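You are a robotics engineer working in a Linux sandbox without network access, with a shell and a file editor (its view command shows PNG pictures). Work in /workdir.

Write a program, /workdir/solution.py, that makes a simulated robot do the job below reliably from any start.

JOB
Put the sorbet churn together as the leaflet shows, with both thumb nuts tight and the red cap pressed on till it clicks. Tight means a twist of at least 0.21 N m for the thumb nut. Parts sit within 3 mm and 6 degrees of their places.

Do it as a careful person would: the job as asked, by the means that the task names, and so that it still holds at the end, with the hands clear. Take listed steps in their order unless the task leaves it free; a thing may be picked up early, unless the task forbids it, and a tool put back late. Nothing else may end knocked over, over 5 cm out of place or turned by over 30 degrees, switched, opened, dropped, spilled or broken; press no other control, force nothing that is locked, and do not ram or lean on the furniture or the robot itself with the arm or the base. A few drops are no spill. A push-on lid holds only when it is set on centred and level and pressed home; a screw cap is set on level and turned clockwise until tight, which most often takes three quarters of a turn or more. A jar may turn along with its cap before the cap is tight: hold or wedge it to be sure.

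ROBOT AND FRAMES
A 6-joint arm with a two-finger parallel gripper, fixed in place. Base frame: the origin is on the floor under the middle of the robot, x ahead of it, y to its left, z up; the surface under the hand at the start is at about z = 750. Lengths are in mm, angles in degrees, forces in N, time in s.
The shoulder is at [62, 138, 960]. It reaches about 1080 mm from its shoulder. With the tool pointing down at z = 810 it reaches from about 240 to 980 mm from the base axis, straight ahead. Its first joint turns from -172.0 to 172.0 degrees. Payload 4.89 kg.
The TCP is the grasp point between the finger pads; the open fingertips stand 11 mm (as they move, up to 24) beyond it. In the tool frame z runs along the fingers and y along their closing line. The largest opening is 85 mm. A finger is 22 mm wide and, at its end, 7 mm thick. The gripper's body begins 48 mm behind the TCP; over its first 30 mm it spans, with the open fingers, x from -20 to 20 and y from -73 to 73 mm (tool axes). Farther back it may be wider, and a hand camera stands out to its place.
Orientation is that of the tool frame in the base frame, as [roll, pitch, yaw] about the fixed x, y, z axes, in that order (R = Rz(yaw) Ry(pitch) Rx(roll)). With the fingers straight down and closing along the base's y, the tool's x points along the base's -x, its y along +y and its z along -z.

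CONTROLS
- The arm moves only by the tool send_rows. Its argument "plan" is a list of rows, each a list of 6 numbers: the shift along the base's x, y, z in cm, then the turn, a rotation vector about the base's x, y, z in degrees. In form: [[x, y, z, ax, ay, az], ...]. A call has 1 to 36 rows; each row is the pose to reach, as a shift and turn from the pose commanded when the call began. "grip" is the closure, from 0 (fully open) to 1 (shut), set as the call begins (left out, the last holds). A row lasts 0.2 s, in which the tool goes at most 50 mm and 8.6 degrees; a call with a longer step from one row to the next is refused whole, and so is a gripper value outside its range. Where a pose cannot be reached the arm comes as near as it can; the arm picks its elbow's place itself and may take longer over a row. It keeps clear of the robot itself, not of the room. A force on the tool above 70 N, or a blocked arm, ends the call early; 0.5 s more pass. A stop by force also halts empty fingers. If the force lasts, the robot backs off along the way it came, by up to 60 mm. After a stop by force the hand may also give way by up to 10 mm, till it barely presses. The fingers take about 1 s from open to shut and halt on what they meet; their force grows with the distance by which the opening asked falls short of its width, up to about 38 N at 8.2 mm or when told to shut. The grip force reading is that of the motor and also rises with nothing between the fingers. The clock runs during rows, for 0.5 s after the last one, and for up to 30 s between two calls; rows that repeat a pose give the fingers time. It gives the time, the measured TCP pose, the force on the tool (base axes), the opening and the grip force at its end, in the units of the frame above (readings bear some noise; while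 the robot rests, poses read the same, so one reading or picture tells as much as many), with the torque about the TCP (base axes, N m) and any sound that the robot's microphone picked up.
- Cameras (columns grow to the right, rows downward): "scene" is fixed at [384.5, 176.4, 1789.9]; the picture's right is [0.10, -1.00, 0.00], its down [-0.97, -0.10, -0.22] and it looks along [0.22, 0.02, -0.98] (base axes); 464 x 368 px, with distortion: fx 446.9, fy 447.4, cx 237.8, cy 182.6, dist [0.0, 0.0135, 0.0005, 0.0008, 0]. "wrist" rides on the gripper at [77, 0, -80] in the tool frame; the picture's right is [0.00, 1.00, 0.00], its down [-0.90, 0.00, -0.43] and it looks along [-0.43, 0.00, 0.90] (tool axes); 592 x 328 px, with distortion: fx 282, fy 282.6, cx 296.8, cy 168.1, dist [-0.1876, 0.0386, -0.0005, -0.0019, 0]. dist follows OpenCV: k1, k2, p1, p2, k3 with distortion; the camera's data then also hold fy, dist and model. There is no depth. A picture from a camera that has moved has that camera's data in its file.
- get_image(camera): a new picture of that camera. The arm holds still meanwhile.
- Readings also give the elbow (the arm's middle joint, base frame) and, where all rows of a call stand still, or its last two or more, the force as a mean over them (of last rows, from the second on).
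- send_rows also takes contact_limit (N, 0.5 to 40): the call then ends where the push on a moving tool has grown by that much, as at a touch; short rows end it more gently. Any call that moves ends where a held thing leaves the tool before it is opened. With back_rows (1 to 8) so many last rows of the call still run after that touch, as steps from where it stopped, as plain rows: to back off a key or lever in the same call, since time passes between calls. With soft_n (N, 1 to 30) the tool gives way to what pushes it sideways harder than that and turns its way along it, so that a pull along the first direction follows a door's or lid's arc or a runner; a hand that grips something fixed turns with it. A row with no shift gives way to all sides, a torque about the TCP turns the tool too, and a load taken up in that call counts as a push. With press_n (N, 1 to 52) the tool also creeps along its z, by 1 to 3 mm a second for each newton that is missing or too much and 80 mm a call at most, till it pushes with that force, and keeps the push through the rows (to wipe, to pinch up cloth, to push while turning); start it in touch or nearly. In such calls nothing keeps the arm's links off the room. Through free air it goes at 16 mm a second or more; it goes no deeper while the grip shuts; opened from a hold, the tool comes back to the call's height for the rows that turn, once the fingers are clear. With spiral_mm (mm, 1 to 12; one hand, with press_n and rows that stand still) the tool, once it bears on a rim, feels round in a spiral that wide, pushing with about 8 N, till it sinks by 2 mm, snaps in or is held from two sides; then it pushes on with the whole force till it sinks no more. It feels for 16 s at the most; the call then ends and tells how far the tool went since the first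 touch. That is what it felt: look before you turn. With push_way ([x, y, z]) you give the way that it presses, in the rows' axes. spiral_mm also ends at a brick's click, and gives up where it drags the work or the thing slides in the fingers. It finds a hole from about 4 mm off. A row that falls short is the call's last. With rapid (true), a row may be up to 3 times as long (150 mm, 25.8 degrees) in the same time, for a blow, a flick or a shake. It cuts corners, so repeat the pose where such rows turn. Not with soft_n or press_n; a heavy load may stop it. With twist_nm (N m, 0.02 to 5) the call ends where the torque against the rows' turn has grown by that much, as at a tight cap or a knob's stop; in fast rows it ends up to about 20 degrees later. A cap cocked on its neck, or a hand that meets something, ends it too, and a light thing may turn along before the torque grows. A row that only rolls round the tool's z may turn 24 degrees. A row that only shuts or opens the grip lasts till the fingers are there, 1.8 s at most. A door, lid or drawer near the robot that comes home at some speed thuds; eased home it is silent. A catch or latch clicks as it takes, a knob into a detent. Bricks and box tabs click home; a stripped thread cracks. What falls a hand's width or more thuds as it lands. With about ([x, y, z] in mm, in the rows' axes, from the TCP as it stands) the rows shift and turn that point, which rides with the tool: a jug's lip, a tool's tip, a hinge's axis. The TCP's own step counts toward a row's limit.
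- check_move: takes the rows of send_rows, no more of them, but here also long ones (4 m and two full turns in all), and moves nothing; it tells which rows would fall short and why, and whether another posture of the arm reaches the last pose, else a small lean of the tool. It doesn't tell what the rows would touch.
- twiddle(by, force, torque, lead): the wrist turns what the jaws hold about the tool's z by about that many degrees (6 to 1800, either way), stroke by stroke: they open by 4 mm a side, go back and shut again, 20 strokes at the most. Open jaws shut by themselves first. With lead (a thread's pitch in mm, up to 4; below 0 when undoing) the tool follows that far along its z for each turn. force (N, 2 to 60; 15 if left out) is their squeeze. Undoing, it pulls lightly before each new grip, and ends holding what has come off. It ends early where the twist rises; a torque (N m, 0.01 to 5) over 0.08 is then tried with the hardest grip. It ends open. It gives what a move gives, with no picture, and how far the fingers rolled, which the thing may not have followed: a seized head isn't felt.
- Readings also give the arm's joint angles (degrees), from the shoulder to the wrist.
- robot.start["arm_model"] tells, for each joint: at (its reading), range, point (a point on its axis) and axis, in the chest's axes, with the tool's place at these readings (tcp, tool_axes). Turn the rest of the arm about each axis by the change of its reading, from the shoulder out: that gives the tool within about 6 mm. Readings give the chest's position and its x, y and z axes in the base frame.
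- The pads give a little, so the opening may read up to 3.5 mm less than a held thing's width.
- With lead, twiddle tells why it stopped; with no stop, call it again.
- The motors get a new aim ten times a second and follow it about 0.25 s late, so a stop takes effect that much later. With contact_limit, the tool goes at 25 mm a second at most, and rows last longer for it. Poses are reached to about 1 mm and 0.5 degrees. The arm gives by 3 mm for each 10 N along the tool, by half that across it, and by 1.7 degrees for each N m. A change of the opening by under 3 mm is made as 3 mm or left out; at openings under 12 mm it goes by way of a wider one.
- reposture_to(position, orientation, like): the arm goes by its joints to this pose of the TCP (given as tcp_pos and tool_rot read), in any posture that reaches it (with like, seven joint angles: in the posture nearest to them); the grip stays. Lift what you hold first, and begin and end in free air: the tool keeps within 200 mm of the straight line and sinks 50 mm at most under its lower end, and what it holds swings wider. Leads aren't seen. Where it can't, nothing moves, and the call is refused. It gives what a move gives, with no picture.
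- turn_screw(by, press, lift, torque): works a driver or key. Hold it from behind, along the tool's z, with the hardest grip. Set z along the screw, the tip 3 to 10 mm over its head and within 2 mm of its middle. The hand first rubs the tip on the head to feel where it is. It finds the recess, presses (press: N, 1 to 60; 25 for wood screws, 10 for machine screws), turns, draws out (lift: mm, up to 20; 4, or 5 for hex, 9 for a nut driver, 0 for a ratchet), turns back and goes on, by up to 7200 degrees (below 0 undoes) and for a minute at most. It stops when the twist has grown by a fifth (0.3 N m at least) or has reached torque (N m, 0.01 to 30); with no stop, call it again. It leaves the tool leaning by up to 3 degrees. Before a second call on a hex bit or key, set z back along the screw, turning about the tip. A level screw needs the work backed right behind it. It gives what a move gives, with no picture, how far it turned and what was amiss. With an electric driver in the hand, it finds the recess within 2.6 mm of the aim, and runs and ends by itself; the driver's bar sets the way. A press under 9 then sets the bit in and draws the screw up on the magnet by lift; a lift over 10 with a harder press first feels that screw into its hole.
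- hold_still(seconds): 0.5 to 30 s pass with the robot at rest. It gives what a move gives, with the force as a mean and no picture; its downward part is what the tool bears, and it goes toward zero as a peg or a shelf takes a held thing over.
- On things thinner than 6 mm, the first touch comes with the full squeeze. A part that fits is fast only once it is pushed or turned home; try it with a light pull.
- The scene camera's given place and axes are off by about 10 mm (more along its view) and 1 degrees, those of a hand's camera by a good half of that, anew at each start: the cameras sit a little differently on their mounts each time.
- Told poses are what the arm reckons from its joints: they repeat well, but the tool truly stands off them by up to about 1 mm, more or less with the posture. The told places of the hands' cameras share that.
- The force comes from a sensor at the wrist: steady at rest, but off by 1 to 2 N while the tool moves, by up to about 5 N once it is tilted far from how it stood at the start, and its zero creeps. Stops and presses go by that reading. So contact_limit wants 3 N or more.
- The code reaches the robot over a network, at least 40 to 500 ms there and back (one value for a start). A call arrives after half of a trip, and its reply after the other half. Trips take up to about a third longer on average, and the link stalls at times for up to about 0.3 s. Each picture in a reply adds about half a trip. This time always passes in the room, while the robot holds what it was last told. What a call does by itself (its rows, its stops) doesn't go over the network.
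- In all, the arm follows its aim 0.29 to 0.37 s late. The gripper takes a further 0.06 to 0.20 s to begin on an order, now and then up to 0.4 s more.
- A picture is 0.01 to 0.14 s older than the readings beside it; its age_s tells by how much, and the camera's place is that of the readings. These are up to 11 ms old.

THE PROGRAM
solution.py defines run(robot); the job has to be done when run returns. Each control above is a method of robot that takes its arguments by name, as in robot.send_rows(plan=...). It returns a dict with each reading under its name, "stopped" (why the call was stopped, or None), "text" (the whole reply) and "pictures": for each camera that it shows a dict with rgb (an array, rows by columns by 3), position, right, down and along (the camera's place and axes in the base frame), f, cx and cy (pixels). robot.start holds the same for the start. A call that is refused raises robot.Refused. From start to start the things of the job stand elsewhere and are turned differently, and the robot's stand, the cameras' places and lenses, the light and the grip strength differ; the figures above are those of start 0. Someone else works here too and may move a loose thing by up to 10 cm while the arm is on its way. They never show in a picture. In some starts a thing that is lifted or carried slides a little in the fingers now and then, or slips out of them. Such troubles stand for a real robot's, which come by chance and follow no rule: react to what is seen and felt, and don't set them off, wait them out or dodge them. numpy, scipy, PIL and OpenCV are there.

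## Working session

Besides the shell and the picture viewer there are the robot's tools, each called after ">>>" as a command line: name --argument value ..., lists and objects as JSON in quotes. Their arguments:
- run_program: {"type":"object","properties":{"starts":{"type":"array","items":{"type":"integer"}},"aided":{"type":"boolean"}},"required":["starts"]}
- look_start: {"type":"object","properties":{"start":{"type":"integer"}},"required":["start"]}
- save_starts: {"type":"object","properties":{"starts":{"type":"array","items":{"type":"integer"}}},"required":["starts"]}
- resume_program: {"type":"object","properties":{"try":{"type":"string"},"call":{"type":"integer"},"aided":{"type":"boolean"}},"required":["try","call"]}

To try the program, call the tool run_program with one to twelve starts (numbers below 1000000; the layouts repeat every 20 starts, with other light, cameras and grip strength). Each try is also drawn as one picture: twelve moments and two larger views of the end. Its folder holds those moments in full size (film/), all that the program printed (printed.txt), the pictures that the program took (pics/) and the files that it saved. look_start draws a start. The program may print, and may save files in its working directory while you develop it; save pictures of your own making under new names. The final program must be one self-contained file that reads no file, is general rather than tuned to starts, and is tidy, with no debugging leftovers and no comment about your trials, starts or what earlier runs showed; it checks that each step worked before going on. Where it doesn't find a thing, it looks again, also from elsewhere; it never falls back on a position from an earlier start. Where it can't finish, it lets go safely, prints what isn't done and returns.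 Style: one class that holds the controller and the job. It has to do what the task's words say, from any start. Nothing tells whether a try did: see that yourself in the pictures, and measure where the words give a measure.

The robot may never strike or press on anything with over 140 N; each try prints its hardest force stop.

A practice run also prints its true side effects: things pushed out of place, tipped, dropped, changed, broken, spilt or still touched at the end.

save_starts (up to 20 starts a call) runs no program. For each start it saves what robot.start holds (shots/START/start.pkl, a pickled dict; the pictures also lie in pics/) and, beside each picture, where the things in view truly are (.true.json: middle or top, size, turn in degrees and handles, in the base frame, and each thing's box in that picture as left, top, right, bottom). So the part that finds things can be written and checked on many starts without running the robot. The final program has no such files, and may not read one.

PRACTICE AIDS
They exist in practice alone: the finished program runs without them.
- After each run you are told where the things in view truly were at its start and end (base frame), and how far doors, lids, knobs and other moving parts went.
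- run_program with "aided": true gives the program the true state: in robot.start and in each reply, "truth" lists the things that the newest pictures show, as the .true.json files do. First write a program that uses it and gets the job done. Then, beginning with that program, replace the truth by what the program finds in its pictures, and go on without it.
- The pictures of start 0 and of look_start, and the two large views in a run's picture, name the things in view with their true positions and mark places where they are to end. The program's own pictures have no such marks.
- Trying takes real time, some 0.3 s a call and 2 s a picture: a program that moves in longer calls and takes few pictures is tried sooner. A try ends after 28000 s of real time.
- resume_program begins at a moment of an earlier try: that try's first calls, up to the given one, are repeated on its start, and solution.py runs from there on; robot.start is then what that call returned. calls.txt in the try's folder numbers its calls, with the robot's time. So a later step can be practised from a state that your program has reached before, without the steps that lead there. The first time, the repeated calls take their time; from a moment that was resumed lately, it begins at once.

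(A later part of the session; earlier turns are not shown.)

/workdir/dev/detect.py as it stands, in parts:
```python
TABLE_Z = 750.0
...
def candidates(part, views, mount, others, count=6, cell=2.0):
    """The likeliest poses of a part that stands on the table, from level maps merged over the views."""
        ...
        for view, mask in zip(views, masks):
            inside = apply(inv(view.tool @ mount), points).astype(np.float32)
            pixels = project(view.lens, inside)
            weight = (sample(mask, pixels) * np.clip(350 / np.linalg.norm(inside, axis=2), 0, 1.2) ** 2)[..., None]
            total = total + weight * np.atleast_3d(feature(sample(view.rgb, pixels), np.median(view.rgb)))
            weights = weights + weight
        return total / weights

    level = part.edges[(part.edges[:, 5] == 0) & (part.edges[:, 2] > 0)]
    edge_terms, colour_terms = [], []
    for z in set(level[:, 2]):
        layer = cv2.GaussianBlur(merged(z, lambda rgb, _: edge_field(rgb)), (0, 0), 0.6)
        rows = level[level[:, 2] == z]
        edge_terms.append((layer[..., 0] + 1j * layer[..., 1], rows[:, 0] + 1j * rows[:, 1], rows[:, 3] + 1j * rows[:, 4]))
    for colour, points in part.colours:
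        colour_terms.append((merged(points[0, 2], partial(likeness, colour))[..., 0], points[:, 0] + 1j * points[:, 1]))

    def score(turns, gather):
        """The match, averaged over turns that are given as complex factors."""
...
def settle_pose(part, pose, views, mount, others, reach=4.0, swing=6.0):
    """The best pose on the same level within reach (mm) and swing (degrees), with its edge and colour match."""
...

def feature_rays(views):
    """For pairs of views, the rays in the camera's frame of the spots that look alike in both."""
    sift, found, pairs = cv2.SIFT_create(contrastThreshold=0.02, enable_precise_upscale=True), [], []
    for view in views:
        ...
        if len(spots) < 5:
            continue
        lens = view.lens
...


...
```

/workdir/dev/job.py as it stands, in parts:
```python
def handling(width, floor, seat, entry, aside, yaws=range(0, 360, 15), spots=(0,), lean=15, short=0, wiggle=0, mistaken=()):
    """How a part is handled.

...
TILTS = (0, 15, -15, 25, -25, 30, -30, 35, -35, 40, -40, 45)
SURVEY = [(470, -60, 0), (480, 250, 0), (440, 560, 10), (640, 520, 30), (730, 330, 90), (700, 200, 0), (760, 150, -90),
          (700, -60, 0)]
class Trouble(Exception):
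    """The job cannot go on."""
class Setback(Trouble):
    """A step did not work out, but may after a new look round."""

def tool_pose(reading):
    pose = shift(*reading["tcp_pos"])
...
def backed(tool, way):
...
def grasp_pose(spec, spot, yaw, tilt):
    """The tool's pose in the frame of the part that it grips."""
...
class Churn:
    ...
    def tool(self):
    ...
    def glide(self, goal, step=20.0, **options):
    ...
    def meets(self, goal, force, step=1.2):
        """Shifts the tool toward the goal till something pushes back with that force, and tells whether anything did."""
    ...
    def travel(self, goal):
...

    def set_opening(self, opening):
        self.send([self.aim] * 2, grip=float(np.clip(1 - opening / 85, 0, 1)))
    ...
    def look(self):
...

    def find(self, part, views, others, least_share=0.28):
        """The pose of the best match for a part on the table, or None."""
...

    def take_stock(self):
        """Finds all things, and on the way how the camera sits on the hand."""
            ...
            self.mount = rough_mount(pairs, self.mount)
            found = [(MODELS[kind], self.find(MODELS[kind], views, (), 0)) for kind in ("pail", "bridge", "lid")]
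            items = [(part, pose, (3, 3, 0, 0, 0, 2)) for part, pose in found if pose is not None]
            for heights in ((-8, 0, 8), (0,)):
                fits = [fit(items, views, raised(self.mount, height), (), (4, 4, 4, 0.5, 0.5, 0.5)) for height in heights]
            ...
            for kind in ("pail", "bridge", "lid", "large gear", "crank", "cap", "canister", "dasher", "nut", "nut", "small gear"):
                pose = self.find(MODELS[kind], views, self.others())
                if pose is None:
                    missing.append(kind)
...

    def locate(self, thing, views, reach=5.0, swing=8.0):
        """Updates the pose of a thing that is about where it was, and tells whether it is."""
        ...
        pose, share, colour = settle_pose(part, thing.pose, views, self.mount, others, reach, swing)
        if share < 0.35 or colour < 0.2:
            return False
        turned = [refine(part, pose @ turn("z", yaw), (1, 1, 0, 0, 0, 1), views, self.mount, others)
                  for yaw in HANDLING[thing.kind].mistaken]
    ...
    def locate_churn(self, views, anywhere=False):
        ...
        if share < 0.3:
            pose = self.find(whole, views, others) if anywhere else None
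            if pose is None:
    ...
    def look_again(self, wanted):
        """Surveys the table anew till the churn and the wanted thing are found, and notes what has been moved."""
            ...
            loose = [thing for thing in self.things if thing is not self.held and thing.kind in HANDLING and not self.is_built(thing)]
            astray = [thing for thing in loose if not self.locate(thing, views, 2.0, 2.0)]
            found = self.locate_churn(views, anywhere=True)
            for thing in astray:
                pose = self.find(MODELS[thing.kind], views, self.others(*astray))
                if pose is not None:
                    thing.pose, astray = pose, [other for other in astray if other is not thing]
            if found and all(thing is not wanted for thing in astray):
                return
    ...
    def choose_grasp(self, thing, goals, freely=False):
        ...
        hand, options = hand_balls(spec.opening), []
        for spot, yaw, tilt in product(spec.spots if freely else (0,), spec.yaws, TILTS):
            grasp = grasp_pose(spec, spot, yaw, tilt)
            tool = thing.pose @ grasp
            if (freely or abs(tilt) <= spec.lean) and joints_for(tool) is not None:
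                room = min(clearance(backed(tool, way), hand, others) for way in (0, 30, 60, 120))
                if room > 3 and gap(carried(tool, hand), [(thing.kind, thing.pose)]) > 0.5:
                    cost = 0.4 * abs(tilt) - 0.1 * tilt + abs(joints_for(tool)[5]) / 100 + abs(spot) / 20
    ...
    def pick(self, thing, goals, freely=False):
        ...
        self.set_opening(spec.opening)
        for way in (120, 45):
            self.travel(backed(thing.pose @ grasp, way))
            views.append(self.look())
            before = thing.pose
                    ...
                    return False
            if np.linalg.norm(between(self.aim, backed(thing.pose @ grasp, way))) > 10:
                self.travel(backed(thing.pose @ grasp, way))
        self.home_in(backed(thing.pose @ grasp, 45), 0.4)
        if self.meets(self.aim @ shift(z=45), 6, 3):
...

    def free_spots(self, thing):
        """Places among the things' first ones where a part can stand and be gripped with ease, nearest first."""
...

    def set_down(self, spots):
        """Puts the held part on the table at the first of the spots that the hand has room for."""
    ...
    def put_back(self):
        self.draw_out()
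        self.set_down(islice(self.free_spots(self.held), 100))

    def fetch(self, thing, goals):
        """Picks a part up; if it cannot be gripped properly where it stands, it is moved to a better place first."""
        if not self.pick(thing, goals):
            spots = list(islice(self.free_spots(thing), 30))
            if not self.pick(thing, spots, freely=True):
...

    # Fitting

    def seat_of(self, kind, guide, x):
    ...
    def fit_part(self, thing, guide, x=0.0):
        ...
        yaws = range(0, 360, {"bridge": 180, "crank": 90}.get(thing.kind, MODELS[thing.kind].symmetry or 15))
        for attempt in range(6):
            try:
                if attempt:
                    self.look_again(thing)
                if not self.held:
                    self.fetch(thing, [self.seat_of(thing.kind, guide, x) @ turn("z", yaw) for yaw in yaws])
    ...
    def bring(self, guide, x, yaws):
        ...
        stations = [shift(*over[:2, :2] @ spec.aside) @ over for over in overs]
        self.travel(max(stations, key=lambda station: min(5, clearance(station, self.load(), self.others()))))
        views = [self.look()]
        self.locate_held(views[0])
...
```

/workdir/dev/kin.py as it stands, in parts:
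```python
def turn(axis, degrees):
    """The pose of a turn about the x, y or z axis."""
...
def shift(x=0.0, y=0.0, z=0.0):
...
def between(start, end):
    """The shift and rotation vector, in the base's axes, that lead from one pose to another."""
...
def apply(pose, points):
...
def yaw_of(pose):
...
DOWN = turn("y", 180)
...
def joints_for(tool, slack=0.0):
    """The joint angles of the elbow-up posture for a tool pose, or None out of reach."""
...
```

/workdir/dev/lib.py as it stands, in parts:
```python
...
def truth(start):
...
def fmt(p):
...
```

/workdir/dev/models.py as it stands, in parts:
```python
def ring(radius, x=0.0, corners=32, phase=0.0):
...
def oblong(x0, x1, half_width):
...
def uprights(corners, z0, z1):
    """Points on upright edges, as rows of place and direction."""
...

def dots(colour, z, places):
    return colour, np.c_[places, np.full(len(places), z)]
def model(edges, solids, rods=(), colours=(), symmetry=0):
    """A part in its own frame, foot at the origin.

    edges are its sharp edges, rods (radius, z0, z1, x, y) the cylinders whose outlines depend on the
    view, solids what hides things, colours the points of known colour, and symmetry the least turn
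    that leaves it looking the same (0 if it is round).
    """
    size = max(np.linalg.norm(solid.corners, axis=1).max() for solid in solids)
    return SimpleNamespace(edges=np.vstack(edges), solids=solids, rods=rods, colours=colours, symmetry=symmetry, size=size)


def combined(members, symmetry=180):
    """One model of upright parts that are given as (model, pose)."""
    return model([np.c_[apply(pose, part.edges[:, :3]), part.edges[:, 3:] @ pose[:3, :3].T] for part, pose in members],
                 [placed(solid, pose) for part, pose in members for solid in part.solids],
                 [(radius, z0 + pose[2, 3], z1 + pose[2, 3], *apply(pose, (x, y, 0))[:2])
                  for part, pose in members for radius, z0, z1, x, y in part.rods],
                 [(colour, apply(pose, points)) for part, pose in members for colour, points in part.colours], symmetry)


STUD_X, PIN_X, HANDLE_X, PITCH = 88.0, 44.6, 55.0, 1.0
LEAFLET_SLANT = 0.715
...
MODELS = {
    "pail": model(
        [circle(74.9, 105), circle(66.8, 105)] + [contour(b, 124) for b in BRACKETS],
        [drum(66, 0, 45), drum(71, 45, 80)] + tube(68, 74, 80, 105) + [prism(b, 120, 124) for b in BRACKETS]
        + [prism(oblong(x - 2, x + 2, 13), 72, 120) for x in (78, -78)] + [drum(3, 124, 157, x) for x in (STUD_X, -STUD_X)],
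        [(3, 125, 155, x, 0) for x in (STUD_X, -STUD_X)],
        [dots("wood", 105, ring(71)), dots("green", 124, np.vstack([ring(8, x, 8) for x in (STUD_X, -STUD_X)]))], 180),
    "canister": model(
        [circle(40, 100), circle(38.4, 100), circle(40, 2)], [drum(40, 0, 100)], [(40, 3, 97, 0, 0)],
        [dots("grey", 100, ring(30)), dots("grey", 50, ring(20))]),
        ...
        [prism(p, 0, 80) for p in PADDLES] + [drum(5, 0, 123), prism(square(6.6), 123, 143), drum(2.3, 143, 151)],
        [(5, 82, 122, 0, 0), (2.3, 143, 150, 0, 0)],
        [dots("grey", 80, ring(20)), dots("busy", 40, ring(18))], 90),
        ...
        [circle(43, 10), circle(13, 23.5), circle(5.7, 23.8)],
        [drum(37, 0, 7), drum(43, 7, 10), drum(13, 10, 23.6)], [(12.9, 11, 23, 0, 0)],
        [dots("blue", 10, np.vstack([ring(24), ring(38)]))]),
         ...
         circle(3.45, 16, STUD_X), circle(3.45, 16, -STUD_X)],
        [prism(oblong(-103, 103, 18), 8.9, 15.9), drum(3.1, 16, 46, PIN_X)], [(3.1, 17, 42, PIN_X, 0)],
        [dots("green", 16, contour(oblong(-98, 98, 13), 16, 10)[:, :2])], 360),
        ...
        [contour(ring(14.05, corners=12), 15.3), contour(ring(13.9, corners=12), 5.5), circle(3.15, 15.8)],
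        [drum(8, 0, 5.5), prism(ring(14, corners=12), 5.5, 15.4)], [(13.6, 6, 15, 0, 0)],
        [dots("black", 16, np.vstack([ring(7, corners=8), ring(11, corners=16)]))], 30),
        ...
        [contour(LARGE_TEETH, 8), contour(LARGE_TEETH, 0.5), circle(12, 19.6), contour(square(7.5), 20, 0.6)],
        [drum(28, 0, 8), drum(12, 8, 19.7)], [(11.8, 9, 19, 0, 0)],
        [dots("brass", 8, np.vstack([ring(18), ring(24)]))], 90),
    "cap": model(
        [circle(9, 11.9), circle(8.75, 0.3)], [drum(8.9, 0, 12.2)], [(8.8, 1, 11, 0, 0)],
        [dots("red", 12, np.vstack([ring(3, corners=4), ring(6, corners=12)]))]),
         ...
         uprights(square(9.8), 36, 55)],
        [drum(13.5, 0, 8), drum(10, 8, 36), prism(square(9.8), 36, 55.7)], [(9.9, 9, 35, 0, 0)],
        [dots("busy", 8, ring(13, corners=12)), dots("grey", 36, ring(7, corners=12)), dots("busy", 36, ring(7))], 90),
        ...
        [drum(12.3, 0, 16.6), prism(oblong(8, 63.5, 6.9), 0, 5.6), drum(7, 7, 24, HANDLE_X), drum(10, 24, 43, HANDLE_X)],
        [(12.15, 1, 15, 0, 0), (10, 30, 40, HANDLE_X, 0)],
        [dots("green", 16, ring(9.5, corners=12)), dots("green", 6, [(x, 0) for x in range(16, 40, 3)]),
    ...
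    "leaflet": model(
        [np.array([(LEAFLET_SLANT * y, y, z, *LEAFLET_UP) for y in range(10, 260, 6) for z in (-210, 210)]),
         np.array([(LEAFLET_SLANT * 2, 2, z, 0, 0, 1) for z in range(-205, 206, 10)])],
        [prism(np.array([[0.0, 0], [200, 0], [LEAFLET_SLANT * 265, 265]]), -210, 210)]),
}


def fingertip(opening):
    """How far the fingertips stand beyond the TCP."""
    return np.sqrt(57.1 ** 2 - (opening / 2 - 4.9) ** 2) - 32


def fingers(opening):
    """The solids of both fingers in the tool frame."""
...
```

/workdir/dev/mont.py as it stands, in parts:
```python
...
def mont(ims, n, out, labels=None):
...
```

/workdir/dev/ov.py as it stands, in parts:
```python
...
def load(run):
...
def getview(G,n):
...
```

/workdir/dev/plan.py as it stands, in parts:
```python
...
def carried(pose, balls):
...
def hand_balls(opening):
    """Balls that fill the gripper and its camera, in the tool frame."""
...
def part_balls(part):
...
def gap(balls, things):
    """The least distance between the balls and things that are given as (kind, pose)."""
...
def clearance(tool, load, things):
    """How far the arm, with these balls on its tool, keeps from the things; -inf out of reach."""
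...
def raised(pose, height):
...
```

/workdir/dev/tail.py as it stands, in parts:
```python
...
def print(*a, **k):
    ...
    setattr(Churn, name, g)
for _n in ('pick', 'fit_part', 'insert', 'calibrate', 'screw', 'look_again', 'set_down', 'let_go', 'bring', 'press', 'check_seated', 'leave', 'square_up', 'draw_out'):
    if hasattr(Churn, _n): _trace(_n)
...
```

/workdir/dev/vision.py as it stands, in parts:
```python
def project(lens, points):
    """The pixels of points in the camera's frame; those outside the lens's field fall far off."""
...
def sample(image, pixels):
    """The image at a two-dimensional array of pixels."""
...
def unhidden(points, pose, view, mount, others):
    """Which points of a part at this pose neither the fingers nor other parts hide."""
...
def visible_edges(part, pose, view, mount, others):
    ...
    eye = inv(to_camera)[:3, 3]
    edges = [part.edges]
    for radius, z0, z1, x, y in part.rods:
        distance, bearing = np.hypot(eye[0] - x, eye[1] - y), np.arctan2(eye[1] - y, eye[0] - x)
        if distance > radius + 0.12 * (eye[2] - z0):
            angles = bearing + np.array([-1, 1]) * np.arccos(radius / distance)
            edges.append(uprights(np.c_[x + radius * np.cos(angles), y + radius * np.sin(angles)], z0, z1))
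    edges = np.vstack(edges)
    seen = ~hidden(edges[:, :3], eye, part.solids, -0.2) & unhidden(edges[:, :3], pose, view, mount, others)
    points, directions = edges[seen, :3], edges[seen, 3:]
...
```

```bash
cd /workdir/dev && python3 - <<'E'
from ov import *
ims=[]
for run,p,ns in (('025_start60',(522,224,763),range(213,260,2)),('025_start65',(756,457,790),range(45,92,2))):
    G=load(run); mount=G['fits'][-1]['mount']; c=[]
    for n in ns:
        if n not in G['views']: continue
        q=apply(inv(G['views'][n]['tool']@mount),p); c.append((np.linalg.norm(q),n,q))
    k=0
    for d,n,q in sorted(c,key=lambda x:x[0]):
        v=getview(G,n); px=project(v.lens,q)
        if 60<px[0]<530 and 70<px[1]<290 and k<3:
            k+=1; s=2.0; M=np.array([[-s,0,200+s*px[0]],[0,-s,180+s*px[1]]]); ims.append(cv2.warpAffine(v.rgb,M,(400,360),flags=cv2.INTER_CUBIC).clip(0,255).astype(np.uint8)); print(n,round(d))
mont(ims,3,'../pics/a.png')
E
```

```text
247 373
215 376
231 384
69 352
51 380
83 389
```

View /workdir/pics/a.png

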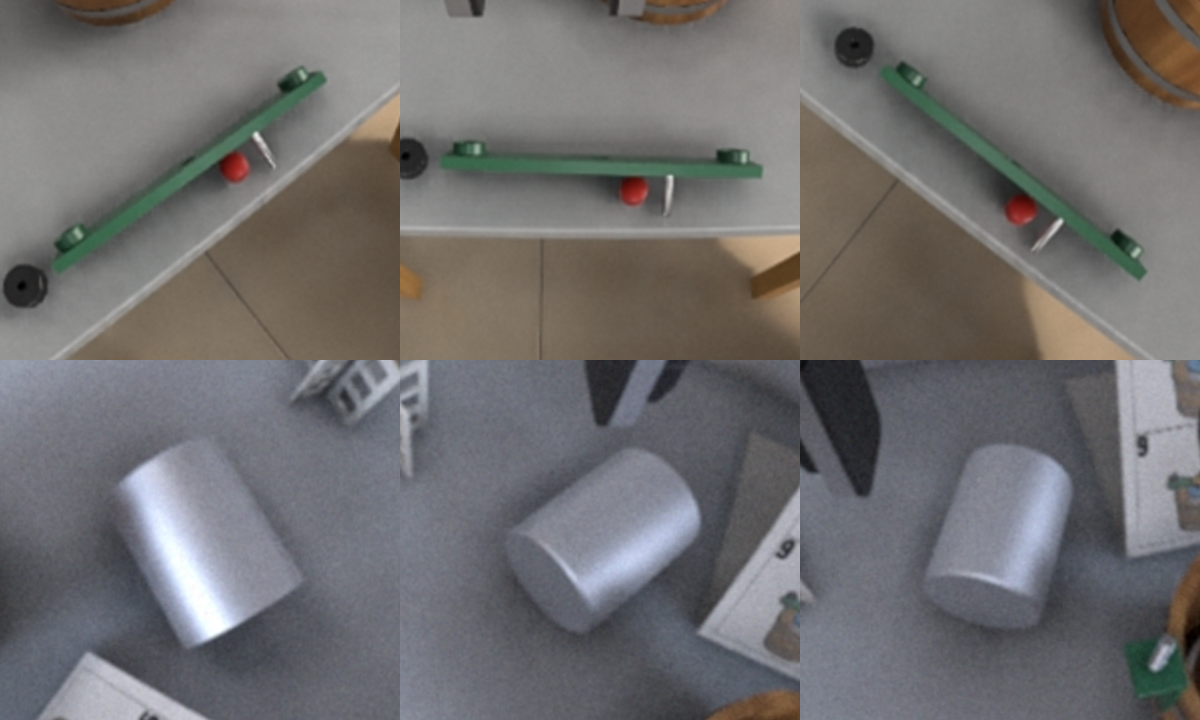

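```bash
cd /workdir/dev && mkdir -p old/v20 && cp *.py old/v20/ && python3 - <<'E'
def edit(f,*pairs):
    s=open(f).read()
    for a,b in pairs:
        assert s.count(a)==1,(f,a)
        s=s.replace(a,b)
    open(f,'w').write(s)
edit('models.py',
('''def dots(colour''','''def rod(radius, z0, z1, x=0.0):
    return radius, z1 - z0, shift(x, 0, z0)


def outlines(cylinder, eye):
    """The two edges that a rod shows from a place, none if it is seen end on."""
    radius, length, foot = cylinder
    x, y, z = apply(inv(foot), eye)
    if np.hypot(x, y) < radius + 0.12 * abs(z):
        return np.zeros((0, 6))
    angles = np.arctan2(y, x) + np.array([-1, 1]) * np.arccos(radius / np.hypot(x, y))
    return placed_edges(uprights(radius * np.c_[np.cos(angles), np.sin(angles)], 0, length), foot)


def placed_edges(edges, pose):
    return np.c_[apply(pose, edges[:, :3]), edges[:, 3:] @ pose[:3, :3].T]


def dots(colour'''),
('''rods (radius, z0, z1, x, y) the cylinders whose outlines depend on the
    view, solids what hides things, colours the points of known colour, and symmetry the least turn
    that leaves it looking the same (0 if it is round).
    """
    size = max(np.linalg.norm(solid.corners, axis=1).max() for solid in solids)
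    return SimpleNamespace(edges=np.vstack(edges), solids=solids, rods=rods, colours=colours, symmetry=symmetry, size=size)
''','''rods the cylinders whose outlines depend on the view, solids what hides
    things, colours the points of known colour, and symmetry the least turn that leaves it looking the
    same (0 if it is round). Its level edges serve to spot it on the table.
    """
    edges, size = np.vstack(edges), max(np.linalg.norm(solid.corners, axis=1).max() for solid in solids)
    return SimpleNamespace(edges=edges, level=edges[(edges[:, 5] == 0) & (edges[:, 2] > 0)], solids=solids, rods=rods,
                           colours=colours, symmetry=symmetry, size=size)
'''),
('''    """One model of upright parts that are given as (model, pose)."""
    return model([np.c_[apply(pose, part.edges[:, :3]), part.edges[:, 3:] @ pose[:3, :3].T] for part, pose in members],
''','''    """One model of parts that are given as (model, pose)."""
    return model([placed_edges(part.edges, pose) for part, pose in members],
'''),
('''                 [(radius, z0 + pose[2, 3], z1 + pose[2, 3], *apply(pose, (x, y, 0))[:2])
                  for part, pose in members for radius, z0, z1, x, y in part.rods],
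''','''                 [(radius, length, pose @ foot) for part, pose in members for radius, length, foot in part.rods],
'''),
('''STUD_X, PIN_X''','''def fallen(part, rest, colours):
    """The model of a part that has fallen over into the pose rest."""
    part = combined([(part, rest)], 360)
    edges = np.vstack([part.edges] + [outlines(cylinder, (0, 0, 1000)) for cylinder in part.rods])
    part.level, part.colours = edges[(np.abs(edges[:, 5]) < 0.6) & (edges[:, 2] > 12)], colours
    part.level[:, 2] = 4 * np.round(part.level[:, 2] / 4)
    return part


STUD_X, PIN_X'''),
('[(3, 125, 155, x, 0) for x','[rod(3, 125, 155, x) for x'),('[(40, 3, 97, 0, 0)]','[rod(40, 3, 97)]'),
('[(5, 82, 122, 0, 0), (2.3, 143, 150, 0, 0)]','[rod(5, 82, 122), rod(2.3, 143, 150)]'),('[(12.9, 11, 23, 0, 0)]','[rod(12.9, 11, 23)]'),
('[(3.1, 17, 42, PIN_X, 0)]','[rod(3.1, 17, 42, PIN_X)]'),('[(13.6, 6, 15, 0, 0)]','[rod(13.6, 6, 15)]'),('[(11.8, 9, 19, 0, 0)]','[rod(11.8, 9, 19)]'),
('[(8.8, 1, 11, 0, 0)]','[rod(8.8, 1, 11)]'),('[(9.9, 9, 35, 0, 0)]','[rod(9.9, 9, 35)]'),
('[(12.15, 1, 15, 0, 0), (10, 30, 40, HANDLE_X, 0)]','[rod(12.15, 1, 15), rod(10, 30, 40, HANDLE_X)]'),
('''-210, 210)]),
}
''','''-210, 210)]),
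}
FALLEN = {
    "lying canister": ("canister", shift(-50, 0, 40) @ turn("y", 90), [dots("grey", 78, oblong(-30, 30, 10))]),
    "lying dasher": ("dasher", shift(-60, 0, 26.7) @ turn("y", 90) @ turn("z", 45),
                     [dots("busy", 40, ring(14, -20)), dots("grey", 32, [(x, 0) for x in range(25, 60, 3)])]),
}
for side, name in ((1, "bridge on its left edge"), (-1, "bridge on its right edge")):
    FALLEN[name] = ("bridge", turn("x", -116.4 * side) @ shift(0, -18 * side, -15.9),
                    [dots("green", 33.5, [(x, 12.9 * side) for x in range(-95, 96, 5)])])
MODELS.update({name: fallen(MODELS[kind], rest, colours) for name, (kind, rest, colours) in FALLEN.items()})
'''))
edit('vision.py',('''    edges = [part.edges]
    for radius, z0, z1, x, y in part.rods:
        distance, bearing = np.hypot(eye[0] - x, eye[1] - y), np.arctan2(eye[1] - y, eye[0] - x)
        if distance > radius + 0.12 * (eye[2] - z0):
            angles = bearing + np.array([-1, 1]) * np.arccos(radius / distance)
            edges.append(uprights(np.c_[x + radius * np.cos(angles), y + radius * np.sin(angles)], z0, z1))
    edges = np.vstack(edges)
''','''    edges = np.vstack([part.edges] + [outlines(cylinder, eye) for cylinder in part.rods])
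'''))
edit('detect.py',('''    level = part.edges[(part.edges[:, 5] == 0) & (part.edges[:, 2] > 0)]
    edge_terms, colour_terms = [], []
''','''    level, edge_terms, colour_terms = part.level, [], []
'''))
E
cat > t23.py <<'E'
from ov import *
for k in FALLEN: m=MODELS[k]; print(k,sorted(set(m.level[:,2])),len(m.level),np.vstack([s.corners for s in m.solids]).min(0).round(1),np.vstack([s.corners for s in m.solids]).max(0).round(1))
for run,kinds,ns in (('025_start60',['bridge']+list(FALLEN)[2:],range(213,260,2)),('025_start65',['canister','lying canister'],range(45,92,2))):
    G=load(run); mount=G['fits'][-1]['mount']; ns=[n for n in sorted(G['views'])][-24:]; others=G['fits'][-1]['others']
    for a in (0,8,16):
      views=[getview(G,n) for n in ns[a:a+8]]
      for k in kinds:
        t=time.time(); part=MODELS[k]; out=[]
        for p in candidates(part,views,mount,others,3):
            q,s,c=settle_pose(part,p,views,mount,others); out.append(f'{fmt(q)[[0,1,5]].round()} {s:.2f} {c:.2f}')
        print(a,k[-14:],*out,round(time.time()-t))
E
python3 t23.py
```

```text
lying canister [np.float64(40.0), np.float64(72.0), np.float64(76.0), np.float64(80.0)] 120 [-50. -40.   0.] [50. 40. 80.]
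lying dasher [np.float64(24.0), np.float64(28.0), np.float64(32.0), np.float64(52.0)] 232 [-60.  -26.7   0. ] [91.  26.7 53.4]
bridge on its left edge [np.float64(12.0), np.float64(16.0), np.float64(20.0), np.float64(32.0), np.float64(36.0)] 133 [-103.    -6.3   -0. ] [103.   36.3  35.4]
bridge on its right edge [np.float64(12.0), np.float64(16.0), np.float64(20.0), np.float64(32.0), np.float64(36.0)] 133 [-103.   -36.3   -0. ] [103.    6.3  35.4]
0 bridge [532. 223. -92.] 0.26 0.33 [544. 240. -91.] 0.17 0.36 [543. 204. -92.] 0.15 0.35 6
0  its left edge [536. 223.  88.] 0.53 0.70 [506. 222. -89.] 0.26 0.30 [506. 240. -90.] 0.23 0.26 6
0 its right edge [536. 223. -92.] 0.58 0.70 [506. 226.  90.] 0.24 0.28 [537. 242. -92.] 0.56 0.67 6
8 bridge [529. 223. -90.] 0.24 0.53 [530. 247. -90.] 0.21 0.46 [528. 199. -90.] 0.19 0.45 6
8  its left edge [536. 223.  88.] 0.56 0.84 [507. 223. -94.] 0.24 0.37 [508. 243. -95.] 0.22 0.36 5
8 its right edge [536. 224. -92.] 0.60 0.84 [507. 224.  86.] 0.25 0.37 [537. 242. -92.] 0.51 0.77 5
16 bridge [536. 223. -87.] 0.20 0.39 [545. 243. -92.] 0.17 0.37 [543. 200. -92.] 0.17 0.33 5
16  its left edge [511. 222. -91.] 0.27 0.63 [536. 223.  88.] 0.61 0.61 [512. 248. -92.] 0.22 0.57 5
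16 its right edge [536. 223. -92.] 0.65 0.61 [511. 223.  89.] 0.27 0.63 [537. 241. -92.] 0.57 0.58 5
0 canister [843. 430.   0.] 0.13 0.89 [768. 458.   0.] 0.13 0.86 [747. 385.   0.] 0.14 0.83 2
0 lying canister [757. 457. -23.] 0.58 0.80 [795. 431. -62.] 0.19 0.80 [763. 474. -22.] 0.27 0.80 4
8 canister [862. 430.   0.] 0.09 0.90 [750. 460.   0.] 0.11 0.84 [837. 421.   0.] 0.09 0.90 2
8 lying canister [757. 457. -23.] 0.61 0.78 [850. 421. 159.] 0.26 0.83 [739. 465. 157.] 0.24 0.78 5
16 canister [734. 459.   0.] 0.15 0.80 [826. 431.   0.] 0.12 0.89 [660. 484.   0.] 0.10 0.85 2
16 lying canister [759. 455. 157.] 0.52 0.76 [788. 428. -63.] 0.19 0.78 [ 760.  431. -120.] 0.17 0.74 4
```

```bash
cd /workdir/dev && cat > t24.py <<'E'
from ov import *
G=load('025_start65'); mount=G['fits'][-1]['mount']; ns=[n for n in sorted(G['views'])][-24:]; others=G['fits'][-1]['others']
pose=shift(757,457,750)@turn('z',-23); disc=np.vstack([ring(r,corners=r) for r in (10,20,31)])
for n in ns:
    v=getview(G,n)
    for side in (0,180):
        p=pose@turn('z',side)@shift(50,0,40)@turn('y',90); pts=np.c_[disc,np.zeros(len(disc))]
        eye=apply(inv(p),(v.tool@mount)[:3,3]); seen=unhidden(pts,p,v,mount,others)
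        if eye[2]>0.15*np.linalg.norm(eye) and seen.mean()>0.8:
            b=sample(cv2.GaussianBlur(v.signal[...,0],(0,0),1),project(v.lens,apply(inv(v.tool@mount)@p,pts[seen]))[None])[0]
            print(n,'open' if side==0 else 'closed',f'{eye[2]/np.linalg.norm(eye):.2f} d{np.linalg.norm(eye):.0f} mean {b.mean():.0f} sd {b.std()/b.mean():.3f}')
E
python3 t24.py
```

```text
51 closed 0.35 d360 mean 99 sd 0.042
63 closed 0.43 d512 mean 114 sd 0.066
65 closed 0.74 d499 mean 101 sd 0.026
67 closed 0.39 d362 mean 96 sd 0.039
83 closed 0.38 d368 mean 98 sd 0.047
```

```bash
cd /workdir/dev && cat > t25.py <<'E'
from ov import *
from collections import defaultdict
T=defaultdict(list); Fa=defaultdict(list); P=defaultdict(list)
for f in sorted(glob.glob('../runs/0[12][0-9]*/log.pkl')):
    if int(f.split('/')[2][:3])<19 or int(f.split('/')[2][:3]) in (22,23): continue
    st=int(f.split('start')[1].split('/')[0]); G=pickle.load(open(f,'rb')); tr=truth(st)
    for F in G['fits']:
        k=F['names'][0]
        if len(F['names'])==1 and k in MODELS:
            near=min(np.linalg.norm(p[:2,3]-F['poses'][0][:2,3]) for n,p in tr if n==k)
            if F['views'][-1]<=16 and len(F['others'])>0 and len(F['views'])>5: (T if near<8 else Fa)[k].append(F['shares'][0])
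            elif len(F['views'])==1 and near<8 and F['poses'][0][2,3]<751: P[k].append(F['shares'][0])
for k in T: print(k,'true',np.sort(T[k])[[0,1,2,len(T[k])//2]].round(2),'false',np.sort(Fa[k])[-3:].round(2),'pick',np.sort(P[k])[[0,1,2,len(P[k])//2]].round(2))
E
python3 t25.py
```

```text
pail true [0.62 0.62 0.63 0.68] false [0.27 0.27 0.28] pick [0.55 0.61 0.64 0.79]
bridge true [0.63 0.64 0.65 0.72] false [0.5  0.51 0.51] pick [0.17 0.48 0.48 0.77]
lid true [0.7  0.75 0.77 0.81] false [0.2  0.21 0.22] pick [0.66 0.69 0.71 0.83]
large gear true [0.52 0.62 0.62 0.69] false [0.21 0.23 0.23] pick [0.01 0.57 0.58 0.69]
crank true [0.65 0.68 0.68 0.76] false [0.36 0.36 0.36] pick [0.57 0.58 0.61 0.71]
cap true [0.63 0.69 0.77 0.85] false [0.34 0.34 0.35] pick [0.67 0.7  0.7  0.76]
canister true [0.4  0.41 0.41 0.54] false [0.16 0.17 0.19] pick [0.55 0.56 0.58 0.87]
dasher true [0.5  0.51 0.54 0.62] false [0.28 0.29 0.32] pick [0.54 0.55 0.55 0.69]
nut true [0.67 0.74 0.74 0.83] false [0.32 0.32 0.32] pick [0.01 0.54 0.55 0.71]
small gear true [0.3  0.31 0.39 0.54] false [0.26 0.29 0.32] pick [0.3  0.32 0.33 0.46]
```

```bash
cd /workdir/dev && cat > ed.py <<'E'
def edit(f,*pairs):
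    s=open(f).read()
    for a,b in pairs:
        assert s.count(a)==1,(f,s.count(a),a)
        s=s.replace(a,b)
    open(f,'w').write(s)
def block(f,start,end,new):
    s=open(f).read(); assert s.count(start)==1,(f,start); i=s.index(start); j=s.index(end,i+1)
    open(f,'w').write(s[:i]+new+s[j:])
E
python3 - <<'E'
from ed import *
block('models.py','FALLEN = {','\n\ndef fingertip','''RESTS = {"canister": shift(-50, 0, 40) @ turn("y", 90),
         "dasher": shift(-60, 0, 26.7) @ turn("y", 90) @ turn("z", 45),
         "bridge": turn("x", -116.4) @ shift(0, -18, -15.9)}
MODELS.update({
    "fallen canister": fallen("canister", [dots("grey", 78, oblong(-30, 30, 10))]),
    "fallen dasher": fallen("dasher", [dots("busy", 40, ring(14, -20)), dots("grey", 32, [(x, 0) for x in range(25, 60, 3)])]),
    "fallen bridge": fallen("bridge", [dots("green", 33.5, [(x, 12.9) for x in range(-95, 96, 5)])]),
})
''')
edit('models.py',('''def fallen(part, rest, colours):
    """The model of a part that has fallen over into the pose rest."""
    part = combined([(part, rest)], 360)
''','''def fallen(kind, colours):
    """The model of a part that has fallen over and come to rest on its side."""
    part = combined([(MODELS[kind], RESTS[kind])], 360)
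'''))
edit('detect.py',('''def feature_rays(views):''','''def mouth_first(pose, views, mount, others):
    """The pose of the fallen canister with x toward its mouth, which looks uneven while its bottom looks even."""
    disc = np.vstack([np.c_[ring(radius, corners=radius), np.zeros(radius)] for radius in (10, 20, 31)])

    def unevenness(end):
        face, spreads = end @ shift(50, 0, 40) @ turn("y", 90), [0.0]
        for view in views:
            eye, seen = apply(inv(face), (view.tool @ mount)[:3, 3]), unhidden(disc, face, view, mount, others)
            if eye[2] > 0.3 * np.linalg.norm(eye) and seen.mean() > 0.7:
                pixels = project(view.lens, apply(inv(view.tool @ mount) @ face, disc[seen]))
                brightness = sample(cv2.GaussianBlur(view.signal[..., 0], (0, 0), 1), pixels[None])
                spreads.append(np.log(brightness.std() / brightness.mean() / 0.09 + 0.01))
        return np.mean(spreads)

    return max(pose, pose @ turn("z", 180), key=unevenness)


def feature_rays(views):'''))
block('job.py','def handling(','SURVEY = ','''TILTS = (0, 15, -15, 25, -25, 30, -30, 35, -35, 40, -40, 45, -45)


def handling(width, floor, seat=0, entry=15, aside=None, yaws=range(0, 360, 15), spots=(0,), tilts=(0, 15, -15), short=0,
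             wiggle=0, mistaken=()):
    """How a part is handled.

    It is gripped where it is width wide, with no finger lower than floor, best at the first of the spots
    along its x, and with the tool at one of the yaws and tilts. In the churn its foot comes to the height
    seat; it first meets something at the height entry, and stays short of its seat until it is fastened.
    With the hand shifted by aside, the camera sees past it. wiggle is how far it is turned when feeling for
    its place; mistaken lists turns that look much the same.
    """
    return SimpleNamespace(width=width, floor=floor, seat=seat, entry=entry, aside=aside, yaws=yaws, spots=spots, tilts=tilts,
                           short=short, wiggle=wiggle, mistaken=mistaken, opening=min(width + 14, 85))


HANDLING = {
    "canister": handling(80, 80, 14, 160, (-55, 0), tilts=TILTS),
    "dasher": handling(10, 103, 17.5, 160, (-55, 0), tilts=TILTS),
    "lid": handling(25.5, 11.5, 107, 169, (-55, 0)),
    "bridge": handling(36, 4, 125, 169, (-50, 38), (0, 180), (0, -40, -60, 70, -80, 85), (0,), wiggle=0.5, mistaken=(180,)),
    "nut": handling(28, 4, 141, 157, (-35, 0), range(15, 360, 30), tilts=(0,), short=6),
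    "large gear": handling(23.6, 9.5, 141, 169, (-45, 0), np.arange(11.25, 360, 22.5), wiggle=5, mistaken=range(15, 90, 15)),
    "cap": handling(17.7, 2.5, 161, 169, (-30, 0), short=1),
    "small gear": handling(18.5, 14, 141, 171, (-35, 0), np.arange(22.5, 360, 45), wiggle=7, mistaken=(30, 60)),
    "crank": handling(24.8, 2, 178, 197, (-35, 0), (0, 180, 25, -25, 155, -155), wiggle=4),
    "fallen canister": handling(80, 26.6, yaws=(0, 180), spots=(32, 0), tilts=(45, -45)),
    "fallen dasher": handling(10, 13.3, yaws=(0, 180), spots=(45, 36), tilts=(45, -45)),
    "fallen bridge": handling(7, 24, spots=(0, -30, 25, -60, 65)),
}
''')
block('job.py','    def find(self, part','    def take_stock','''    def matches(self, part, views, others):
        """The likeliest poses of a part on the table, each with its edge and colour match."""
        matches = [settle_pose(part, pose, views, self.mount, others) for pose in candidates(part, views, self.mount, others, 3)]
        return sorted((match for match in matches if match[2] > 0.3), key=lambda match: -match[1] * match[2])

    def close_views(self, part, pose):
        """A view from close over a part, if the hand can get there."""
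        top = max(solid.corners[:, 2].max() for solid in part.solids)
        over = shift(*pose[:2, 3], TABLE_Z + top + 80) @ turn("z", np.degrees(np.arctan2(pose[1, 3], pose[0, 3])))
        for way, yaw in product((0, 60), (0, 60, -60, 120, -120)):
            station = over @ shift(-way) @ turn("z", yaw) @ DOWN
            if clearance(station, self.load(), self.others()) > 12:
                self.travel(station)
                return [self.look()]
        return []

    def find(self, part, views, others):
        """How well the best match for a part on the table fits, and its pose or None. Weak ones get a closer look."""
        matches = [match for match in self.matches(part, views, others) if match[1] > 0.2]
        if matches and matches[0][1] < 0.4:
            matches = [settle_pose(part, pose, self.close_views(part, pose) or views, self.mount, others, 6.0, 15.0)
                       for pose, _, _ in matches]
        return max(((share * colour, pose) for pose, share, colour in matches if share > 0.28 and colour > 0.3),
                   key=lambda match: match[0], default=(0.0, None))

''')
edit('job.py',
('''            found = [(MODELS[kind], self.find(MODELS[kind], views, (), 0)) for kind in ("pail", "bridge", "lid")]
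            items = [(part, pose, (3, 3, 0, 0, 0, 2)) for part, pose in found if pose is not None]
''','''            items = [(MODELS[kind], pose, (3, 3, 0, 0, 0, 2)) for kind in ("pail", "bridge", "lid")
                     for pose, _, _ in self.matches(MODELS[kind], views, ())[:1]]
'''),
('''                pose = self.find(MODELS[kind], views, self.others())
''','''                _, pose = self.find(MODELS[kind], views, self.others())
'''),
('''    def locate(self, thing, views, reach=5.0, swing=8.0):''','''    def locate(self, thing, views, reach=5.0, swing=8.0, least_share=0.3):'''),
('''        if share < 0.35 or colour < 0.2:
            return False
''','''        if share < least_share or colour < 0.2:
            return False
        if thing.kind == "fallen canister":
            pose = mouth_first(pose, views, self.mount, others)
'''),
('''pose = self.find(whole, views, others) if anywhere else None''','''pose = self.find(whole, views, others)[1] if anywhere else None'''),
('''self.locate(thing, views, 2.0, 2.0)]''','''self.locate(thing, views, 2.0, 2.0, 0.4)]'''),
('''                pose = self.find(MODELS[thing.kind], views, self.others(*astray))
                if pose is not None:
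                    thing.pose, astray = pose, [other for other in astray if other is not thing]
''','''                kinds = [kind for kind in MODELS if upright(kind) == upright(thing.kind)]
                _, pose, kind = max(((*self.find(MODELS[kind], views, self.others(*astray)), kind) for kind in kinds),
                                    key=lambda match: match[0])
                if pose is not None:
                    thing.kind, thing.pose, astray = kind, pose, [other for other in astray if other is not thing]
                    self.locate(thing, views)
'''),
('''def tool_pose(reading):''','''def upright(kind):
    return kind.removeprefix("fallen ")


def tool_pose(reading):'''),
('''product(spec.spots if freely else (0,), spec.yaws, TILTS):''','''product(spec.spots if freely else spec.spots[:1], spec.yaws, TILTS if freely else spec.tilts):'''),
('''            if (freely or abs(tilt) <= spec.lean) and joints_for(tool) is not None:
                room = min(clearance(backed(tool, way), hand, others) for way in (0, 30, 60, 120))
                if room > 3 and gap(''','''            if joints_for(tool) is not None:
                room = min(clearance(backed(tool, way), hand, others) for way in (0, 20, 40, 60))
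                if room > (1 if freely else 3) and gap('''),
('''        for way in (120, 45):
            self.travel(backed(thing.pose @ grasp, way))
''','''        for ways in ((120, 90, 60), (45,)):
            self.travel(self.roomiest([backed(thing.pose @ grasp, way) for way in ways]))
'''),
('''            if np.linalg.norm(between(self.aim, backed(thing.pose @ grasp, way))) > 10:
                self.travel(backed(thing.pose @ grasp, way))
''','''        if np.linalg.norm(between(self.aim, backed(thing.pose @ grasp, 45))) > 10:
            self.travel(backed(thing.pose @ grasp, 45))
'''),
('''        self.travel(max(stations, key=lambda station: min(5, clearance(station, self.load(), self.others()))))
''','''        self.travel(self.roomiest(stations))
'''),
('''    def set_opening(self, opening):''','''    def roomiest(self, stations):
        """The first of the poses with room to spare, or else the one with the most room."""
        return max(stations, key=lambda station: min(5, clearance(station, self.load(), self.others())))

    def set_opening(self, opening):'''),
('''self.set_down(islice(self.free_spots(self.held), 100))''','''self.set_down(self.free_spots(self.held, self.held.kind))'''),
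('''spots = list(islice(self.free_spots(thing), 30))''','''spots = list(islice(self.free_spots(thing, thing.kind), 60))'''),
('''        for attempt in range(6):
            try:
                if attempt:
                    self.look_again(thing)
''','''        for attempt in range(8):
            try:
                if attempt:
                    self.look_again(thing)
                if thing.kind != upright(thing.kind):
                    self.stand_up(thing)
'''),
('''    # Fitting
''','''    def stand_up(self, thing):
        """Sets a part that has fallen over on its foot again."""
        kind = upright(thing.kind)
        if kind == "bridge":
            self.roll_back(thing)
            return
        spots = list(islice(self.free_spots(thing, kind), 60))
        if not self.held:
            self.fetch(thing, [spot @ inv(RESTS[kind]) for spot in spots])
        thing.kind, self.in_hand = kind, self.in_hand @ RESTS[kind]
        self.set_down(spots)

    def roll_back(self, bridge):
        """Pushes the upper edge of the fallen bridge till it drops onto its feet."""
        spec = HANDLING[bridge.kind]
        strokes = [[bridge.pose @ shift(spot, y, spec.floor + fingertip(0) + up) @ turn("z", yaw) @ DOWN
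                    for y, up in ((36, 40), (36, 0), (-4, 0), (-4, 40))] for spot, yaw in product(spec.spots, (90, -90))]
        stroke = next((stroke for stroke in strokes
                       if min(clearance(pose, hand_balls(0), self.others(bridge)) for pose in stroke) > 3), None)
        if stroke is None:
            raise Trouble("the fallen bridge cannot be got at")
        self.set_opening(0)
        self.travel(stroke[0])
        if not self.meets(stroke[1], 6, 3):
            self.meets(stroke[2], 6, 2)
        self.glide(raised(self.aim, 40), 6)
        self.set_opening(85)
        self.look_again(bridge)
        if bridge.kind != "bridge":
            raise Setback("the bridge still lies on its side")

    # Fitting
'''))
block('job.py','    def free_spots','    def set_down','''    def free_spots(self, thing, kind):
        """Places among the things' first ones where a part can rest and be gripped with ease, nearest first."""
        spec, others = HANDLING[kind], self.others(thing)
        balls, hand = part_balls(MODELS[kind]), hand_balls(spec.opening)
        grasp = grasp_pose(spec, spec.spots[0], spec.yaws[0], spec.tilts[0])
        grid = np.mgrid[450:850:25, -200:700:25].reshape(2, -1).T
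        for x, y in sorted(grid, key=lambda spot: np.linalg.norm(spot - thing.pose[:2, 3])):
            for yaw in sorted(range(-150, 181, 30), key=abs):
                spot = shift(x, y, TABLE_Z) @ turn("z", yaw_of(thing.pose) + yaw)
                if (self.work_area.find_simplex(apply(spot, balls[:, :3])[:, :2]).min() >= 0 and gap(carried(spot, balls), others) > 16
                        and max(clearance(spot @ grasp @ turn("z", half), hand, others) for half in (0, 180)) > 12):
                    yield spot

''')
E
sed -i "s/'square_up', 'draw_out')/'square_up', 'draw_out', 'stand_up', 'close_views')/" tail.py
export OMP_NUM_THREADS=1; (python3 t6.py 0 1 2 3 4 5 6 7 8 9 & python3 t6.py 10 11 12 13 14 15 16 17 18 19; wait) | sed 's/ room / r/g'
```

```text
10 [] 4 1566
11 [] 4 1569
12 [] 4 1545
13 ['canister 15 r50'] 4 1594
14 ['canister 15 r50', 'setdown bridge'] 7 1695
15 ['canister 15 r50', 'dasher 15 r50'] 4 1578
16 ['canister 15 r50'] 4 1583
17 ['cap 40 r14', 'setdown cap'] 8 1676
18 ['canister 25 r50', 'small gear 15 r8'] 4 1642
19 ['dasher 15 r50', 'nut 15 r23', 'setdown nut'] 6 1776
0 ['canister 15 r42', 'setdown bridge'] 8 1699
1 ['dasher 15 r50', 'setdown bridge'] 6 1702
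2 ['dasher 25 r50', 'setdown bridge'] 7 1729
3 ['canister 15 r50', 'setdown bridge'] 7 1696
4 ['canister 15 r50'] 4 1603
5 ['dasher 15 r50'] 4 1620
6 ['dasher 15 r50', 'cap 15 r18'] 4 1578
7 ['canister 35 r22', 'crank 15 r18'] 4 1624
8 ['canister 25 r29', 'dasher 25 r50', 'cap 15 r14'] 3 1622
9 ['dasher 25 r50'] 3 1578
```

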